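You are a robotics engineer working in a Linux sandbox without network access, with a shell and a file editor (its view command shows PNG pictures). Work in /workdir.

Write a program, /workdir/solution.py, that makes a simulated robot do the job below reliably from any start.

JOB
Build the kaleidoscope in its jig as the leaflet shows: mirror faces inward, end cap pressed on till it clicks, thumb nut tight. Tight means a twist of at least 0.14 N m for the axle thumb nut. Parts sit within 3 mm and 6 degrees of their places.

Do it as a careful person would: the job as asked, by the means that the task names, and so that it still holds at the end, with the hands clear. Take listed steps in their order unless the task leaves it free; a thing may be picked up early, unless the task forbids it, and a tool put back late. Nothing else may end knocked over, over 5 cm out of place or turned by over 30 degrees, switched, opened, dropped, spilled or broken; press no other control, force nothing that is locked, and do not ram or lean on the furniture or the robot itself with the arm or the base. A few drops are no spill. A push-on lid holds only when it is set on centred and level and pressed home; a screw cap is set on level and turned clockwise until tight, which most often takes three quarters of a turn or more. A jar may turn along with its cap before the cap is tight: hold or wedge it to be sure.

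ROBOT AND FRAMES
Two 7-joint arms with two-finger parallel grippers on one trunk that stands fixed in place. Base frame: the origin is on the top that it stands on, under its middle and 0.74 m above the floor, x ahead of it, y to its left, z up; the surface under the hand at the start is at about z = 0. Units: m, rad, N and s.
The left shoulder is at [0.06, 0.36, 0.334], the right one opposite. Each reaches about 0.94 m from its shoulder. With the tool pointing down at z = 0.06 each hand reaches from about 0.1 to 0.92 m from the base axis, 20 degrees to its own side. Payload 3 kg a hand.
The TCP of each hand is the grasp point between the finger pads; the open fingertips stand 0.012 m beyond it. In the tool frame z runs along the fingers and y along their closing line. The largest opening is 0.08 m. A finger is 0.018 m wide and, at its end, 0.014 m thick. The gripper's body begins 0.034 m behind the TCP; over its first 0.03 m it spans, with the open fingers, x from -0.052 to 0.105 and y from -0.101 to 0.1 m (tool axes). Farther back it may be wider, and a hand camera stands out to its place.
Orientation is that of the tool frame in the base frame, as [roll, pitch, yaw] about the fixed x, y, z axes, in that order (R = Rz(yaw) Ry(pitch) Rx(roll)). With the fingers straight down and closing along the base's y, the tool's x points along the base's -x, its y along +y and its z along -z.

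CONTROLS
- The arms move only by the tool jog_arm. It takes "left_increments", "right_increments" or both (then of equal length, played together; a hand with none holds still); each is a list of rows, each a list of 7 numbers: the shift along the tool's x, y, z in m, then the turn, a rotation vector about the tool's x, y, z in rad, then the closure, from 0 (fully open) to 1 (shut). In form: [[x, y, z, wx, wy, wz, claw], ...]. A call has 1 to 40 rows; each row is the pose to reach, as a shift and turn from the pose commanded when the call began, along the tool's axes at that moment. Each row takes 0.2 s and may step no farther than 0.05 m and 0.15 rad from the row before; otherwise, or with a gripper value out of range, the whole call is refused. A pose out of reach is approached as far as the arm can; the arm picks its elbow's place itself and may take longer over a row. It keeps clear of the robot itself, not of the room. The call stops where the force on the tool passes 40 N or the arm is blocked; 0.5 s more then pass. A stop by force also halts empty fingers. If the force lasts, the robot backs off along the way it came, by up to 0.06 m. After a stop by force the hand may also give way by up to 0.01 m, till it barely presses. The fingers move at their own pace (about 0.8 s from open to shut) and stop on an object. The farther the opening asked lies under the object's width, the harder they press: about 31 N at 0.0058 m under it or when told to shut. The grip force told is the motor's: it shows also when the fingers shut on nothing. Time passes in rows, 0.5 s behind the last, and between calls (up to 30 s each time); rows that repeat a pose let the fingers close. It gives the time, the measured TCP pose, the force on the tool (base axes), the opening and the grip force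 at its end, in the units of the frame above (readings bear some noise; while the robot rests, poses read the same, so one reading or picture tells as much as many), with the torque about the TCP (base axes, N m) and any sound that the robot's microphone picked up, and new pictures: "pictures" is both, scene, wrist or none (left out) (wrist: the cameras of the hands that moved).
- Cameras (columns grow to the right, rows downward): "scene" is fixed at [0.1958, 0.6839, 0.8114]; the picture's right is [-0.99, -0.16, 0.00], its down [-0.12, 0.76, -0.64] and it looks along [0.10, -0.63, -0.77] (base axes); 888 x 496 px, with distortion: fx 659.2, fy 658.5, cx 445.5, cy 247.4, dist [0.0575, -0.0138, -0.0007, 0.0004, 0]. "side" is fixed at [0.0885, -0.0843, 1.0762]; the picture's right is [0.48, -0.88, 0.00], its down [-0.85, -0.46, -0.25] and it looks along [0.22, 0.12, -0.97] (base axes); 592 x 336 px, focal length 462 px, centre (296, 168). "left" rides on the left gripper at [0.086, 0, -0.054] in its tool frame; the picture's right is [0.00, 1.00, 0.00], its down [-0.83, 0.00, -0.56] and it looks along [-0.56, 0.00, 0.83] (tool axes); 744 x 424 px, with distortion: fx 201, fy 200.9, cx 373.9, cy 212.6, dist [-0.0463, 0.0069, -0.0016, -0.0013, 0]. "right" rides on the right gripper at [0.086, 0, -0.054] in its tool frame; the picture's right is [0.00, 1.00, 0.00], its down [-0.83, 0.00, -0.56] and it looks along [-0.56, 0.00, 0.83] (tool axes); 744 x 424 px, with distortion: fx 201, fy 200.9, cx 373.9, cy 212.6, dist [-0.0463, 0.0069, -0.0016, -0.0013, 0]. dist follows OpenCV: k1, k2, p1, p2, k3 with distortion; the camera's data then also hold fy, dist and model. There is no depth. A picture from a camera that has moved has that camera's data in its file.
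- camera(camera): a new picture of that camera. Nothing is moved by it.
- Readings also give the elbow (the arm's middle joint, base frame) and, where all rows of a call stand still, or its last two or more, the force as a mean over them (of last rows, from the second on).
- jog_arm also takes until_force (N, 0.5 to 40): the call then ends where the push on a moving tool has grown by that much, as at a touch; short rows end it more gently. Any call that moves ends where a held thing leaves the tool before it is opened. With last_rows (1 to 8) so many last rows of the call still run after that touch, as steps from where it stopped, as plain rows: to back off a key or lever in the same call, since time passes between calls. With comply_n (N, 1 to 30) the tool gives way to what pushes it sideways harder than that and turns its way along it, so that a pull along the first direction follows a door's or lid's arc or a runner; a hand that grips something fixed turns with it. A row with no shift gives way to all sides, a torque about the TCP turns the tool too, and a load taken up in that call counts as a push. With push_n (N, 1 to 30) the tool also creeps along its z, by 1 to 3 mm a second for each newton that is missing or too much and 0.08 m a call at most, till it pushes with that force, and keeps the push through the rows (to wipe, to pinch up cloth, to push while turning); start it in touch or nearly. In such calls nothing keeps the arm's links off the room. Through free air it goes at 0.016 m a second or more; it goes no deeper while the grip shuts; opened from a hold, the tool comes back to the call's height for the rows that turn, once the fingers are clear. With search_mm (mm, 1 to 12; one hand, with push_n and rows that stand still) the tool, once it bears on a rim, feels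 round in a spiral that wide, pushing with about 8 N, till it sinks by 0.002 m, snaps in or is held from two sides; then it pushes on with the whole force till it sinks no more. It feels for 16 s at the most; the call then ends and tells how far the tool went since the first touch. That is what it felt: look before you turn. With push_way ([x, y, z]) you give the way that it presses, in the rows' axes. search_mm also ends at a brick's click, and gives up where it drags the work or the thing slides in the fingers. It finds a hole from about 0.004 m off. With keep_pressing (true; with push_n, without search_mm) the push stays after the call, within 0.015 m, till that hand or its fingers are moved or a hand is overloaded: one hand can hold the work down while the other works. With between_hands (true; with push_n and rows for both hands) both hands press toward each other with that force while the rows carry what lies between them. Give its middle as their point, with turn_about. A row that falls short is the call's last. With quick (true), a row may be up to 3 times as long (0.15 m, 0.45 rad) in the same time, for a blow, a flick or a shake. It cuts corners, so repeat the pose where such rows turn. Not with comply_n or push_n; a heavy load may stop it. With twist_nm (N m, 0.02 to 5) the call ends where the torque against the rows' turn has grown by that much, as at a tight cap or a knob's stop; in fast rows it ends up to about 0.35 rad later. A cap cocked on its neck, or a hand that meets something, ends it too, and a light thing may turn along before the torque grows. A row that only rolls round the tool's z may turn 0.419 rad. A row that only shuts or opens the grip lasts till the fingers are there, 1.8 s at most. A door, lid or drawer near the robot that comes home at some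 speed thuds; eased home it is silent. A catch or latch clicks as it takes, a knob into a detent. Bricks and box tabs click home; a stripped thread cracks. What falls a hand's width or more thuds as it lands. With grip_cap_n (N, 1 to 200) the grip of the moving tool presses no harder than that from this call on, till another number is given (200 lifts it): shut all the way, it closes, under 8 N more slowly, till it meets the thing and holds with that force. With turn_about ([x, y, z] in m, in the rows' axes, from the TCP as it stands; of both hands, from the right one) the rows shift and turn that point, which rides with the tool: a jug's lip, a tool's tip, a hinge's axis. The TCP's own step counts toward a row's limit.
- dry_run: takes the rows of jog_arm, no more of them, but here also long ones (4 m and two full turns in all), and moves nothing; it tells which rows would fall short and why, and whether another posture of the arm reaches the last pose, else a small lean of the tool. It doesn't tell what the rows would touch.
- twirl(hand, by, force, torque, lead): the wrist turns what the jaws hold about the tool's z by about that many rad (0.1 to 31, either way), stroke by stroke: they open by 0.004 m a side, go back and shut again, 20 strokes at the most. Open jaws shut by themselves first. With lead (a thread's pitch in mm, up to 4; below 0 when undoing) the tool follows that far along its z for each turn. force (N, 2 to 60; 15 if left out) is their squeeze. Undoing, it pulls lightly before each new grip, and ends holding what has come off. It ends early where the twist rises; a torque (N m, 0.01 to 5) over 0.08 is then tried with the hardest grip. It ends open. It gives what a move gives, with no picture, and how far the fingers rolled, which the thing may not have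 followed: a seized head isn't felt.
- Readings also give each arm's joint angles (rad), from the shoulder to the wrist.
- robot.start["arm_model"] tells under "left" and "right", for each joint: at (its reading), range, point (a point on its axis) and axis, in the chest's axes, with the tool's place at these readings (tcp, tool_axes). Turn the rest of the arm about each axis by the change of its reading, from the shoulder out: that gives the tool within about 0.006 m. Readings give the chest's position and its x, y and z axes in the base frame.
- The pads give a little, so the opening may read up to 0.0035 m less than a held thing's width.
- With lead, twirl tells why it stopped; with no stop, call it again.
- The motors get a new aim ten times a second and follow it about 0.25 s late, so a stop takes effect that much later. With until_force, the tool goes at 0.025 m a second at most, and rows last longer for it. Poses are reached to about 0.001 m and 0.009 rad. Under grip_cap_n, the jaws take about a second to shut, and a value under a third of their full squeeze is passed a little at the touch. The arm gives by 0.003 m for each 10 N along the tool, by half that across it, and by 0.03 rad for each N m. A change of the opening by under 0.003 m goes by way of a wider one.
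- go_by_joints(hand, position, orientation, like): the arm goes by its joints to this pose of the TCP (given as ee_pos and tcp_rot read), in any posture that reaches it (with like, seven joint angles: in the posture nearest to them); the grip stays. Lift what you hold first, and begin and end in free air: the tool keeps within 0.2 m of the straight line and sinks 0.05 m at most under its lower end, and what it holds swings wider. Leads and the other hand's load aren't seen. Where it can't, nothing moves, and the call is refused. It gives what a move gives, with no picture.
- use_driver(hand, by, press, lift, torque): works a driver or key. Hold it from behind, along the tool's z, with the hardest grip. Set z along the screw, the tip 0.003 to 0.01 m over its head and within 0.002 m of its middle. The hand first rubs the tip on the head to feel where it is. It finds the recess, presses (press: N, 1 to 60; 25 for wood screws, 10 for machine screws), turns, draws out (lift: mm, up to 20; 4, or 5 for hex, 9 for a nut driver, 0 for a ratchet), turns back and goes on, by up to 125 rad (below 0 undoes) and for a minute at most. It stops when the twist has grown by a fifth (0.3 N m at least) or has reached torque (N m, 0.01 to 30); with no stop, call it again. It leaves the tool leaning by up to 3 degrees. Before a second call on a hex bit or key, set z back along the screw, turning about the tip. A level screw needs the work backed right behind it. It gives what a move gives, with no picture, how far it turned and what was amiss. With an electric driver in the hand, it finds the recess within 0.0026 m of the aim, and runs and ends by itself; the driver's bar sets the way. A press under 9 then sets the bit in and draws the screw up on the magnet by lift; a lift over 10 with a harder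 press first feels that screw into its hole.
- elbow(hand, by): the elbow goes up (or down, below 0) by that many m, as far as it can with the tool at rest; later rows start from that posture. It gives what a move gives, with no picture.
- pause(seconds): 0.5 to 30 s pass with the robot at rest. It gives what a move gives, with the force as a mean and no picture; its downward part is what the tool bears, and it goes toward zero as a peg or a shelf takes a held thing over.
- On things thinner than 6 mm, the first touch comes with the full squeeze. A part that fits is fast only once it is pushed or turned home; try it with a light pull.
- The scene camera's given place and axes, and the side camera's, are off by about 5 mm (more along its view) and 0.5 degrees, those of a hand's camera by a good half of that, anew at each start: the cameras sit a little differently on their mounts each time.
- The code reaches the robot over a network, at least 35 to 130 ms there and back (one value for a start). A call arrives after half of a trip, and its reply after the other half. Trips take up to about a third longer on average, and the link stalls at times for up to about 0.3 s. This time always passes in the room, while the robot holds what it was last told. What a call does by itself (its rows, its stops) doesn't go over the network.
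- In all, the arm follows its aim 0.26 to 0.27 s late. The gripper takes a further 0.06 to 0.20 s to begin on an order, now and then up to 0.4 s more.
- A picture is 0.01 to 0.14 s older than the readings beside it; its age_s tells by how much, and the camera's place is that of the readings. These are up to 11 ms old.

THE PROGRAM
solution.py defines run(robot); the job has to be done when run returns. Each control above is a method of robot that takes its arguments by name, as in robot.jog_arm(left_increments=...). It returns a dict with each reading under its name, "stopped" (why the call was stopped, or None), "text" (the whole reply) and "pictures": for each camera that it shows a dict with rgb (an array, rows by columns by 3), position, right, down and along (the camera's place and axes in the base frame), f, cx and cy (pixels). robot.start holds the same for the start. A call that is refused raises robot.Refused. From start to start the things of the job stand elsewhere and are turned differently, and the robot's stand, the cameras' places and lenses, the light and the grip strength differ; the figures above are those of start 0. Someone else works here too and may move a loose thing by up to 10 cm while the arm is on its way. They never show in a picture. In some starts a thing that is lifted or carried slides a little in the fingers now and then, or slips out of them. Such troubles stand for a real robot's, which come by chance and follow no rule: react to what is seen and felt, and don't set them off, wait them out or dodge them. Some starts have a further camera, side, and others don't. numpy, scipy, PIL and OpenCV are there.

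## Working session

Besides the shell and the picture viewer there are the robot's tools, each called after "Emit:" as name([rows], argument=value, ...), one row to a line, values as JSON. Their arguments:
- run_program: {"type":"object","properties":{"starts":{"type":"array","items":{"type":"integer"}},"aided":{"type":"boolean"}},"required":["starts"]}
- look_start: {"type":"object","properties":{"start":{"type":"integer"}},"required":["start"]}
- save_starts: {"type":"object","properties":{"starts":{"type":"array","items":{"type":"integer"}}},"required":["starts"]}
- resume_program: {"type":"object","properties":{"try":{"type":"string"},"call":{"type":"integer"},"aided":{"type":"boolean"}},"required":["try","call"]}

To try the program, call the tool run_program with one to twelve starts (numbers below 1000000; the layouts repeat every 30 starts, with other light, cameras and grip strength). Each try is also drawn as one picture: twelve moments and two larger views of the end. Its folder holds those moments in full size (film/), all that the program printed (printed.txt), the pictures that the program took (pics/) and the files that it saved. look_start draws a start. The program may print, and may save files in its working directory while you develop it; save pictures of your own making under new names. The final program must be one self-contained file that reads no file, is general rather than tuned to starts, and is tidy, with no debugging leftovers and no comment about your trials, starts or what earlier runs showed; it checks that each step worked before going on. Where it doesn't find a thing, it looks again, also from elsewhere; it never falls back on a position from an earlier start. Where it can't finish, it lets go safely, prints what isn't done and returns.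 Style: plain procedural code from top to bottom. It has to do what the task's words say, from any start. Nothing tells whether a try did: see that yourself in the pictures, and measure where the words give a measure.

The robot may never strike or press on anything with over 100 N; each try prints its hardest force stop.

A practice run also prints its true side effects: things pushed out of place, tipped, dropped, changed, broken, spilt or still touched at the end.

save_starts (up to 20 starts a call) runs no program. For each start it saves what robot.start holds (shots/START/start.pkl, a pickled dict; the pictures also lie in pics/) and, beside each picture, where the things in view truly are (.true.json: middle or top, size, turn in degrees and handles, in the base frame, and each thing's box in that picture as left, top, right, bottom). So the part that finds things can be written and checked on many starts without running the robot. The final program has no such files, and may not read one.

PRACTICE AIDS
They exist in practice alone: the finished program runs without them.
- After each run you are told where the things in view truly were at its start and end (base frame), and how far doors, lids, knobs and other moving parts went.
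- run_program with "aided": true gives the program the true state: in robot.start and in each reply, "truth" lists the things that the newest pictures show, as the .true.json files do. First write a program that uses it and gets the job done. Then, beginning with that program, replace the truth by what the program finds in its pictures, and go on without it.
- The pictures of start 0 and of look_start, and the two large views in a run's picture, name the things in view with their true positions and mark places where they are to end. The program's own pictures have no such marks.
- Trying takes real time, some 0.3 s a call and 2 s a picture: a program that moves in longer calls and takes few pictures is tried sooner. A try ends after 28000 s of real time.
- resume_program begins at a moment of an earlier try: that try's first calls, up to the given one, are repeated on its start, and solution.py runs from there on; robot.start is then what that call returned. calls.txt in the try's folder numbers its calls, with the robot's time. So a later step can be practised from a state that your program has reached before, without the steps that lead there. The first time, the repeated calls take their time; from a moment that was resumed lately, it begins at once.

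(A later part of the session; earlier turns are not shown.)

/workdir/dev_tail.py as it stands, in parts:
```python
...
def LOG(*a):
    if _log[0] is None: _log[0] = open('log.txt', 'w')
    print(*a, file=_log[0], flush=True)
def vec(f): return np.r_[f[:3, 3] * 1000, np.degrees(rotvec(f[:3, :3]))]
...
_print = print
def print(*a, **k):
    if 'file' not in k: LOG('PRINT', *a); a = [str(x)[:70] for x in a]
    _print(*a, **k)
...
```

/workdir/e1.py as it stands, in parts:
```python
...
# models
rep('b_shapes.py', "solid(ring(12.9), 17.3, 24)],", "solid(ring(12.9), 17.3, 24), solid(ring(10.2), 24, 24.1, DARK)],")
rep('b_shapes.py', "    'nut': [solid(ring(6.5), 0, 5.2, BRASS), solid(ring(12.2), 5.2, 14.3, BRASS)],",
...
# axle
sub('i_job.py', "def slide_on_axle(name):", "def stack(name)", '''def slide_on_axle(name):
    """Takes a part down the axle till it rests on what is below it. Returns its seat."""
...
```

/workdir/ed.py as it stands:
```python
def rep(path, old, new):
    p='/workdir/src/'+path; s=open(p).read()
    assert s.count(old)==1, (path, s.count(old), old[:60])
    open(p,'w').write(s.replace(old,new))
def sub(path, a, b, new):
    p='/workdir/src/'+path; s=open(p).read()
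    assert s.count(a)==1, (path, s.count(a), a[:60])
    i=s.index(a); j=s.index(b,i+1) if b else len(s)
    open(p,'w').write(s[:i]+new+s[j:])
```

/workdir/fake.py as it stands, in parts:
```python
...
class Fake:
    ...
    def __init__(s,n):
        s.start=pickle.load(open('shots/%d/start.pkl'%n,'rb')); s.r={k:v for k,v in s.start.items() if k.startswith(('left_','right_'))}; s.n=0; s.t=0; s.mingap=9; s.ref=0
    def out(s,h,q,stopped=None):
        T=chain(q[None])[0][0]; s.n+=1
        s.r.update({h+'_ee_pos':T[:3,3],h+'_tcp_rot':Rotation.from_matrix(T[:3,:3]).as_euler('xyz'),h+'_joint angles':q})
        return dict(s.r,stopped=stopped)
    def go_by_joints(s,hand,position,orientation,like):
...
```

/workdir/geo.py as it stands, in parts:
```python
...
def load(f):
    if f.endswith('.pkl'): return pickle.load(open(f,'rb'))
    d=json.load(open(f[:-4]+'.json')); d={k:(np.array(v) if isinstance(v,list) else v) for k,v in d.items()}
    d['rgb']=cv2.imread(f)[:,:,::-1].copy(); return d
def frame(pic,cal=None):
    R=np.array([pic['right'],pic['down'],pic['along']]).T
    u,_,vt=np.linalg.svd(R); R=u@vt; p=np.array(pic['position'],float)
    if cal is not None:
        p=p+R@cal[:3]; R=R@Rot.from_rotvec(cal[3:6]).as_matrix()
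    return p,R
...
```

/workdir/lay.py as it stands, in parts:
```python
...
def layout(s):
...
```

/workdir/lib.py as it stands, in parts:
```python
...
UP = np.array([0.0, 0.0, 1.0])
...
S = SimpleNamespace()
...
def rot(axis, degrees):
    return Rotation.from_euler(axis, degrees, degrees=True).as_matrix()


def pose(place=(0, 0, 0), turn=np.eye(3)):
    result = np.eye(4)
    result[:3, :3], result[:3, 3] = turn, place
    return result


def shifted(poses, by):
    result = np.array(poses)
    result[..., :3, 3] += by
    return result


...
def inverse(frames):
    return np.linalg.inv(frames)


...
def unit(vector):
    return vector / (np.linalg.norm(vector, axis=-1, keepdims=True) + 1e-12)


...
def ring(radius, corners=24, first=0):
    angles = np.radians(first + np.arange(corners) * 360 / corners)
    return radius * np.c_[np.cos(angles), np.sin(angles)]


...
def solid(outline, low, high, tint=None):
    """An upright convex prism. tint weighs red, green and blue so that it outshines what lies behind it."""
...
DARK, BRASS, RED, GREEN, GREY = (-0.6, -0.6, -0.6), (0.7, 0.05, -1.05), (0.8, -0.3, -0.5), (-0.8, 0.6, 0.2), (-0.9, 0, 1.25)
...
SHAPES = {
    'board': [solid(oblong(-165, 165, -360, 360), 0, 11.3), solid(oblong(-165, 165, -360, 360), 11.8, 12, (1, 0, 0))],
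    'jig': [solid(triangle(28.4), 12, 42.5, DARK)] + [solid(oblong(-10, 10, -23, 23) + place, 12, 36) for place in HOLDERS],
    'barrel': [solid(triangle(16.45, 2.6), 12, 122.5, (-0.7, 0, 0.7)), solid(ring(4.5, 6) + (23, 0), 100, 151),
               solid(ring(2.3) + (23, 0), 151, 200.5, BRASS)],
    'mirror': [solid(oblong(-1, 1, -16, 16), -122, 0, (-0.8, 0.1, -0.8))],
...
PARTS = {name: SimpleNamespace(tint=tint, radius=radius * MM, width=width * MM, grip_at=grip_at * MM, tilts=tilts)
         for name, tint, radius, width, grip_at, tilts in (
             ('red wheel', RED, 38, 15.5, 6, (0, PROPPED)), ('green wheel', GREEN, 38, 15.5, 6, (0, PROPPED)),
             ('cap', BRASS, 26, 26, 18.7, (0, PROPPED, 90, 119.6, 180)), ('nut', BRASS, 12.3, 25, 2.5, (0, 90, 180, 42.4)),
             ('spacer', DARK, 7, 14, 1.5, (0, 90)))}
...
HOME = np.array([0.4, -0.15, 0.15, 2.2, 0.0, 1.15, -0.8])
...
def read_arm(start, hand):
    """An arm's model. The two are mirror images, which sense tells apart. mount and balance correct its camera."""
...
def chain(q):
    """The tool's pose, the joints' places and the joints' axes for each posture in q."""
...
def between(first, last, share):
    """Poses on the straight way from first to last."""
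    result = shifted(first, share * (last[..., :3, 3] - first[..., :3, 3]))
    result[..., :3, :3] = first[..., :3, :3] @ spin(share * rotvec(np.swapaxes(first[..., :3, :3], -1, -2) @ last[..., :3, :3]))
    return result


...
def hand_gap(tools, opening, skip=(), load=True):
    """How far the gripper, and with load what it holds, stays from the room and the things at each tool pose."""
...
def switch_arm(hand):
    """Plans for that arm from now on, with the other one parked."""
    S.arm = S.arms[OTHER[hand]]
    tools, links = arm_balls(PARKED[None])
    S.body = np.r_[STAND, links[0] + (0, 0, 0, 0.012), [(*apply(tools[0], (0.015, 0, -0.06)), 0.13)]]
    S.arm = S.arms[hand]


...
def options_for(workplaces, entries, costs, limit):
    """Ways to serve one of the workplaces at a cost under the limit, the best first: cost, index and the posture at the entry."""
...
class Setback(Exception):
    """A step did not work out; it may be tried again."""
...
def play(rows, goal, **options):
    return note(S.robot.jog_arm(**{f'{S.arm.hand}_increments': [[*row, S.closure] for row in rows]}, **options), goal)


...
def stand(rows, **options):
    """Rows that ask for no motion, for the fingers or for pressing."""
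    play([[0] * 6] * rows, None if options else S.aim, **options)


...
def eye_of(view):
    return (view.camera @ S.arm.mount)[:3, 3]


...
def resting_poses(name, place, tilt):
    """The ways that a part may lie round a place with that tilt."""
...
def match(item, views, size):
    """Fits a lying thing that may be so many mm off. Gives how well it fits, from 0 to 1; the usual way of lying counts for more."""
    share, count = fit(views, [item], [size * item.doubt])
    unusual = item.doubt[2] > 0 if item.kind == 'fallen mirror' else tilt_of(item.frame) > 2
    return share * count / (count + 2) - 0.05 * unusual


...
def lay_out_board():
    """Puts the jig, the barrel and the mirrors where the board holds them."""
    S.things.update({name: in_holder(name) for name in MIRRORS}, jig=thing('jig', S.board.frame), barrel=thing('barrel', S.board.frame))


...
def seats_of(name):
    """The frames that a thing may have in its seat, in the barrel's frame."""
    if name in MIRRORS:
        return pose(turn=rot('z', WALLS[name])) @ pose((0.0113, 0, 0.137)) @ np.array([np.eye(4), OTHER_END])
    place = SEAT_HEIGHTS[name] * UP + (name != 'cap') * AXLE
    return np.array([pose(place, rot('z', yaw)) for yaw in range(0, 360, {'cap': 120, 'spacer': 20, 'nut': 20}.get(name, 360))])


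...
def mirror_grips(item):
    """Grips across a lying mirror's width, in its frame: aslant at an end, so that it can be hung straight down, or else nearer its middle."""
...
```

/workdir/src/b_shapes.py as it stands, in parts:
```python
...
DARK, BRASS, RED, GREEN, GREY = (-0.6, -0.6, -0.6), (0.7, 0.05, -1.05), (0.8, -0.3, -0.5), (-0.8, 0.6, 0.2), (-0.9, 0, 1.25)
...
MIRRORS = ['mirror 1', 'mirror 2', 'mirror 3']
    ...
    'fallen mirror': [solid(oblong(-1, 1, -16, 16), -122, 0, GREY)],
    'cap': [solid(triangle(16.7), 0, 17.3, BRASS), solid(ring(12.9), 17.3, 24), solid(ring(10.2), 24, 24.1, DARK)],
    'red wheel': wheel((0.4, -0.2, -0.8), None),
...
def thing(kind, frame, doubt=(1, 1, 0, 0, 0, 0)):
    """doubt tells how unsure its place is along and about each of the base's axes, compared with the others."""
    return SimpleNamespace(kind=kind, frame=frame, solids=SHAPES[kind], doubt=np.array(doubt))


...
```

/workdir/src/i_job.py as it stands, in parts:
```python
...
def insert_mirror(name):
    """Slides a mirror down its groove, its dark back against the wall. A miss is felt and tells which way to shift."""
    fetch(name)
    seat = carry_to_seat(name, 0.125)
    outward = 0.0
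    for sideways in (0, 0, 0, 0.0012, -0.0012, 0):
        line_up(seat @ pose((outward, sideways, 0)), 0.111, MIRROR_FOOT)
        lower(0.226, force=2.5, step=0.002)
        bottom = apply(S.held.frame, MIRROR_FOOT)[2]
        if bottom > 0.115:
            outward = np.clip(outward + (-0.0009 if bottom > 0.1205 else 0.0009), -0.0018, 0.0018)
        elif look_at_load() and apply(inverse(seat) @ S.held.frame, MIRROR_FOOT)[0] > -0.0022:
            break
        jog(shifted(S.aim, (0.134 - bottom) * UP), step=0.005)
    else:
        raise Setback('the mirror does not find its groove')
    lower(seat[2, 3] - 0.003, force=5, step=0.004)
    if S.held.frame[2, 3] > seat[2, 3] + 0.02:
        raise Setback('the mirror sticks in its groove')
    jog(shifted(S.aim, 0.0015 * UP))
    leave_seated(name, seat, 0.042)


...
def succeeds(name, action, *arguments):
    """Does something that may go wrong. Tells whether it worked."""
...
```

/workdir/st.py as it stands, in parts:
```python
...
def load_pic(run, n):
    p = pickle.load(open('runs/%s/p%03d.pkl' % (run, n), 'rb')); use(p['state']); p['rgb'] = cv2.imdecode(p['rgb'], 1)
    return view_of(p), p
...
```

```bash
cd /workdir && cat > t3.py <<'E'
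from st import *
import lib
base=SHAPES['cap'][:2]; var=[base,base+[solid(ring(10.2),24,24.1,GREY)]]
key='cap'
for run,nn in (('040_start58',[(36,),(39,),(40,),(44,),(40,44),(40,36),(41,46),(24,),(24,25),(24,3),(24,4)]),('037_start5',[(25,)]),('040_start56',[(24,),(24,4),(24,2)])):
    for ns in nn:
        out=''
        for sh in var:
            SHAPES[key]=sh; V=[]
            for n in ns[::-1]: v,p=load_pic(run,n); V.append(v)
            t=[t for t in p['truth'] if 'cap' in t['name']][0]; S.things.pop('cap',None)
            c=np.array(t['centre'])+rot('z',t['yaw']+90)@[.0083,0,0]*(1 if t['tilt']<90 else -1)
            out+=' |'+' '.join('%.2f'%max(match(it,V,4) for it in resting_poses('cap',pose(c),tilt)) for tilt in PARTS['cap'].tilts)
        print(run,ns,t['tilt'],out,'base %.0f'%(1000*np.linalg.norm(eye_of(V[0])-eye_of(V[-1]))))
E
python t3.py
```

```text
040_start58 (36,) 180  |0.94 0.94 0.46 0.58 0.88 |0.77 0.81 0.46 0.58 0.88 base 0
040_start58 (39,) 180  |0.95 0.96 0.67 0.56 0.90 |0.80 0.83 0.55 0.52 0.90 base 0
040_start58 (40,) 180  |0.97 0.97 0.48 0.52 0.92 |0.76 0.79 0.44 0.53 0.92 base 0
040_start58 (44,) 180  |0.57 0.90 0.43 0.39 0.90 |0.58 0.72 0.36 0.39 0.89 base 0
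040_start58 (40, 44) 180  |0.95 0.92 0.47 0.41 0.91 |0.76 0.73 0.41 0.41 0.92 base 34
040_start58 (40, 36) 180  |0.68 0.98 0.39 0.45 0.83 |0.61 0.78 0.36 0.43 0.83 base 293
040_start58 (41, 46) 180  |0.53 0.95 0.39 0.45 0.89 |0.62 0.74 0.36 0.45 0.89 base 35
040_start58 (24,) 0  |0.96 0.92 0.43 0.51 0.88 |0.95 0.95 0.44 0.52 0.88 base 0
040_start58 (24, 25) 0  |0.97 0.92 0.44 0.41 0.87 |0.96 0.97 0.41 0.41 0.88 base 32
040_start58 (24, 3) 0  |0.90 0.88 0.41 0.49 0.78 |0.92 0.92 0.42 0.50 0.78 base 323
040_start58 (24, 4) 0  |0.90 0.89 0.41 0.49 0.79 |0.89 0.92 0.41 0.47 0.79 base 501
037_start5 (25,) 180  |0.20 0.72 0.74 0.55 0.70 |0.20 0.70 0.74 0.55 0.70 base 0
040_start56 (24,) 0  |0.77 0.79 0.44 0.45 0.45 |0.81 0.79 0.45 0.44 0.44 base 0
040_start56 (24, 4) 0  |0.57 0.58 0.32 0.32 0.33 |0.60 0.65 0.32 0.31 0.33 base 263
040_start56 (24, 2) 0  |0.64 0.64 0.37 0.40 0.37 |0.67 0.75 0.37 0.37 0.36 base 290
```

```bash
cd /workdir && python - <<'E'
from ed import *
rep('b_shapes.py',"solid(ring(10.2), 24, 24.1, DARK)","solid(ring(10.2), 24, 24.1, GREY)")
rep('i_job.py',"""    if S.held.frame[2, 3] > seat[2, 3] + 0.02:
        raise Setback('the mirror sticks in its groove')
""","""    # Where the hand itself has come down on the work, the mirror slides the rest of the way.
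    if S.held.frame[2, 3] > seat[2, 3] + (0.07 if hand_gap(S.tool[None], S.width, load=False)[0] < 0.004 else 0.02):
        raise Setback('the mirror sticks in its groove')
""")
E
./build.sh; cat > q13.py <<'E'
import pickle,time,sys
from lay import *
np.set_printoptions(precision=2, suppress=True, linewidth=220)
st=pickle.load(open('shots/0/start.pkl','rb'))
S.arms={h:read_arm(st,h) for h in ('left','right')}; S.seated=[]; S.failures=Counter(); S.held_name=None
Bs=sorted({tuple(layout(s)[0][:2].round(2)) for s in range(30)}); print(Bs)
for B in Bs:
    S.board=thing('board',pose((*B,0))); S.things={}; lay_out_board(); S.held=None; out=''
    for name in MIRRORS:
        del S.things[name]
        for side in (1,-1):
            item=thing('fallen mirror',pose((B[0],B[1]-.2,.013),rot('y',-90*side)))
            g=mirror_grips(item)[0][[0,1,6]]
            out+=' '+name[-1]+('b' if item.frame[2,0]>0 else 'f')+':'
            for hand in ('right','left'):
                switch_arm(hand); S.q=HOME; S.width=.032
                w=S.things['barrel'].frame@seats_of(name)[0]@g[0]
                z=next(z for z in np.arange(0,.12,.002) if hand_gap(shifted(w[None],z*UP),.032,load=False)[0]>0)
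                o=options_for(shifted(w[None],0*UP),shifted(w[None],.125*UP),np.zeros(1),np.inf)
                out+=' %s%s'%(hand[0],'%.1f'%o[0][0] if o else '---')
            out+=' z%.0f |'%(z*1000)
        S.things[name]=thing('mirror',S.things['barrel'].frame@seats_of(name)[0])
    print(B,out,flush=True)
E
python q13.py | sed 's/np.float64//g'
```

```text
[((0.32), (-0.13)), ((0.32), (-0.03)), ((0.32), (0.02)), ((0.32), (0.07)), ((0.37), (-0.13)), ((0.37), (-0.08)), ((0.37), (-0.03)), ((0.37), (0.02))]
((0.32), (-0.13))  1b: r0.4 l0.3 z16 | 1f: r1.5 l2.0 z12 | 2b: r2.2 l1.0 z6 | 2f: r0.4 l0.4 z84 | 3b: r0.9 l1.0 z6 | 3f: r0.4 l0.4 z84 |
((0.32), (-0.03))  1b: r0.4 l0.4 z16 | 1f: r1.3 l1.9 z12 | 2b: r0.9 l0.9 z6 | 2f: r0.4 l0.4 z84 | 3b: r0.9 l0.9 z6 | 3f: r0.4 l0.4 z84 |
((0.32), (0.02))  1b: r0.4 l0.4 z16 | 1f: r1.8 l1.4 z12 | 2b: r0.9 l0.9 z6 | 2f: r0.4 l0.4 z84 | 3b: r0.9 l0.8 z6 | 3f: r0.4 l0.4 z84 |
((0.32), (0.07))  1b: r0.4 l0.4 z16 | 1f: r2.0 l1.6 z12 | 2b: r1.0 l0.9 z6 | 2f: r0.4 l0.4 z84 | 3b: r0.9 l0.9 z6 | 3f: r0.4 l0.4 z84 |
((0.37), (-0.13))  1b: r0.4 l0.3 z16 | 1f: r1.2 l1.6 z12 | 2b: r0.8 l1.4 z6 | 2f: r0.4 l0.4 z84 | 3b: r1.0 l1.0 z6 | 3f: r0.4 l0.4 z84 |
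((0.37), (-0.08))  1b: r0.4 l0.3 z16 | 1f: r0.7 l1.3 z12 | 2b: r0.7 l1.2 z6 | 2f: r0.4 l0.4 z84 | 3b: r1.0 l1.0 z6 | 3f: r0.4 l0.4 z84 |
((0.37), (-0.03))  1b: r0.4 l0.4 z16 | 1f: r0.9 l1.1 z12 | 2b: r0.8 l1.0 z6 | 2f: r0.4 l0.4 z84 | 3b: r1.0 l0.9 z6 | 3f: r0.4 l0.4 z84 |
((0.37), (0.02))  1b: r0.4 l0.4 z16 | 1f: r1.1 l1.0 z12 | 2b: r0.9 l1.0 z6 | 2f: r0.4 l0.4 z84 | 3b: r1.0 l0.8 z6 | 3f: r0.4 l0.4 z84 |
```

```bash
cd /workdir && python - <<'E'
from ed import *
rep('i_job.py',"(0.07 if hand_gap","(0.09 if hand_gap")
E
cat > x_inject.py <<'E'
_cfg = json.load(open('/workdir/dev.json'))
rng = np.random.default_rng(int(abs(robot.start['right_ee_pos'][0]) * 1e6) + _cfg.get('seed', 0)) if 'robot' in globals() else np.random.default_rng(os.getpid())
_doom = [None]; _dropped = Counter()
_take_hold, _jog, _by_joints = take_hold, jog, by_joints
def take_hold(name):
    _take_hold(name); _doom[0] = None
    if any(k in name for k in _cfg['drop']) and not _dropped[name]:
        _doom[0] = rng.uniform(*_cfg.get('range', (0.02, 0.35)))
def _fall(direction, speed):
    _doom[0] = None; _dropped[S.held_name] += 1
    LOG('DROP', S.held_name, 'at', vec(S.tool)[:3])
    held, name = S.held, S.held_name; S.held = None; S.closure = 1 - (S.width + 0.012) / 0.08
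    play([[*(direction * speed * i), 0, 0, 0] for i in (1, 2, 3)], None); stand(2)
    S.closure = 1.0; S.held = held; stand(5)
    LOG('NOT DROPPED'); raise Setback('caught again')
def jog(goal, step=0.03, force=8):
    if S.held and _doom[0] is not None:
        length = np.linalg.norm((goal - S.tool)[:3, 3])
        if length > _doom[0]:
            _jog(between(S.aim, goal, _doom[0] / length), step, force); _fall(unit((inverse(S.tool) @ goal)[:3, 3]), 0.005)
        _doom[0] -= length
    return _jog(goal, step, force)
def by_joints(goal, like):
    if S.held and _doom[0] is not None:
        length = np.linalg.norm((goal - S.tool)[:3, 3])
        if length > _doom[0] + 0.03:
            q = S.q + (like - S.q) * _doom[0] / length
            _by_joints(chain(q[None])[0][0], q); _fall(unit((inverse(S.tool) @ goal)[:3, 3]), min(0.015, (length - _doom[0]) / 3))
        _doom[0] = max(_doom[0] - length, 0.001)
    return _by_joints(goal, like)
_attempt2 = attempt
def attempt(name, step):
    ok = _attempt2(name, step); LOG('RESULT', name, ok, 't', S.reply['t'])
    if not ok:
        _print('FAILED', name)
        if S.held: succeeds(name, put_down); succeeds(name, get_clear)
    return True
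STEP_TIME = _cfg.get('time', 300)
STEPS = [(a, stack if a == 'nut' else b) for a, b in STEPS]
E
echo '{"exp":"x_inject.py","drop":["mirror"],"until":"mirror 3","time":250}' > dev.json; ./build.sh; python fake.py 0
```

```text
Traceback (most recent call last):
  File "/workdir/fake.py", line 55, in <module>
    lib.run(r); print(n,'calls',r.n,'t%.0f'%r.t,'cpu%.0f'%(time.time()-t),'ref',r.ref,' '.join(trail).replace('tak:','').replace('par:','P').replace('put:','DOWN'),msgs,flush=True)
    ~~~~~~~^^^
  File "/workdir/lib.py", line 1591, in run
    if not attempt(name, step):
           ~~~~~~~^^^^^^^^^^^^
  File "/workdir/fake.py", line 53, in attempt
    def attempt(name,step): trail.append('|'+name[:3]); return at(name,step)
                                                               ~~^^^^^^^^^^^
  File "/workdir/lib.py", line 1567, in attempt
    deadline = S.reply['t'] + STEP_TIME
               ~~~~~~~^^^^^
KeyError: 't'
```

```bash
cd /workdir && sed -i "s/return dict(s.r,stopped=stopped)/return dict(s.r,stopped=stopped,t=s.t)/" fake.py && python -c "
import pickle; print(pickle.load(open('shots/0/start.pkl','rb'))['t'])" ; sed -i "s/s.n=0; s.t=0;/s.n=0; s.t=0; s.start['t']=0;/" fake.py; (python fake.py 0; python fake.py 3) & (python fake.py 15; python fake.py 9); wait
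```

```text
0.0
0 calls 176 t384 cpu55 ref 0 |sur Pl |mir r |mir r |mir r |cap r |roo r DOWNr |red r |spa r |gre Pr l |nut l Pl ['The kaleidoscope is built.']
15 calls 217 t452 cpu62 ref 3 |sur Pl |mir r |mir r |mir r |cap Pr l |roo |red l DOWNl l |spa l |gre l |nut Pl ['nut: the arm cannot get there', 'nut: the arm cannot get there', 'nut: the arm cannot get there', 'nut: the arm cannot get there', 'nut: the arm cannot get there', 'nut: the arm cannot get there', 'nut: the arm cannot get there', 'nut: the arm cannot get there', 'nut: the arm cannot get there', 'nut: the arm cannot get there', 'nut: the arm cannot get there', 'nut: the arm cannot get there', 'nut: the arm cannot get there', 'nut: the arm cannot get there', 'nut: the arm cannot get there', 'nut: the arm cannot get there', 'nut: the arm cannot get there', 'nut: the arm cannot get there', 'nut: the arm cannot get there', 'nut: the arm cannot get there', 'Not done: nut']
9 calls 188 t426 cpu46 ref 0 |sur Pl |mir r |mir r |mir r |cap r |roo |red Pr l |spa Pl r DOWNr r |gre Pr l |nut l DOWNl l Pl ['The kaleidoscope is built.']
3 calls 160 t335 cpu100 ref 0 |sur Pl |mir r |mir r |mir r |cap Pr l |roo |red l |spa Pl ['spacer: the arm cannot get there', 'spacer: the arm cannot get there', 'spacer: the arm cannot get there', 'spacer: the arm cannot get there', 'spacer: the arm cannot get there', 'spacer: the arm cannot get there', 'spacer: the arm cannot get there', 'spacer: the arm cannot get there', 'spacer: the arm cannot get there', 'spacer: the arm cannot get there', 'spacer: the arm cannot get there', 'spacer: the arm cannot get there', 'spacer: the arm cannot get there', 'spacer: the arm cannot get there', 'spacer: the arm cannot get there', 'spacer: the arm cannot get there', 'spacer: the arm cannot get there',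 'spacer: the arm cannot get there', 'spacer: the arm cannot get there', 'spacer: the arm cannot get there', 'Not done: spacer, green wheel, nut']
```

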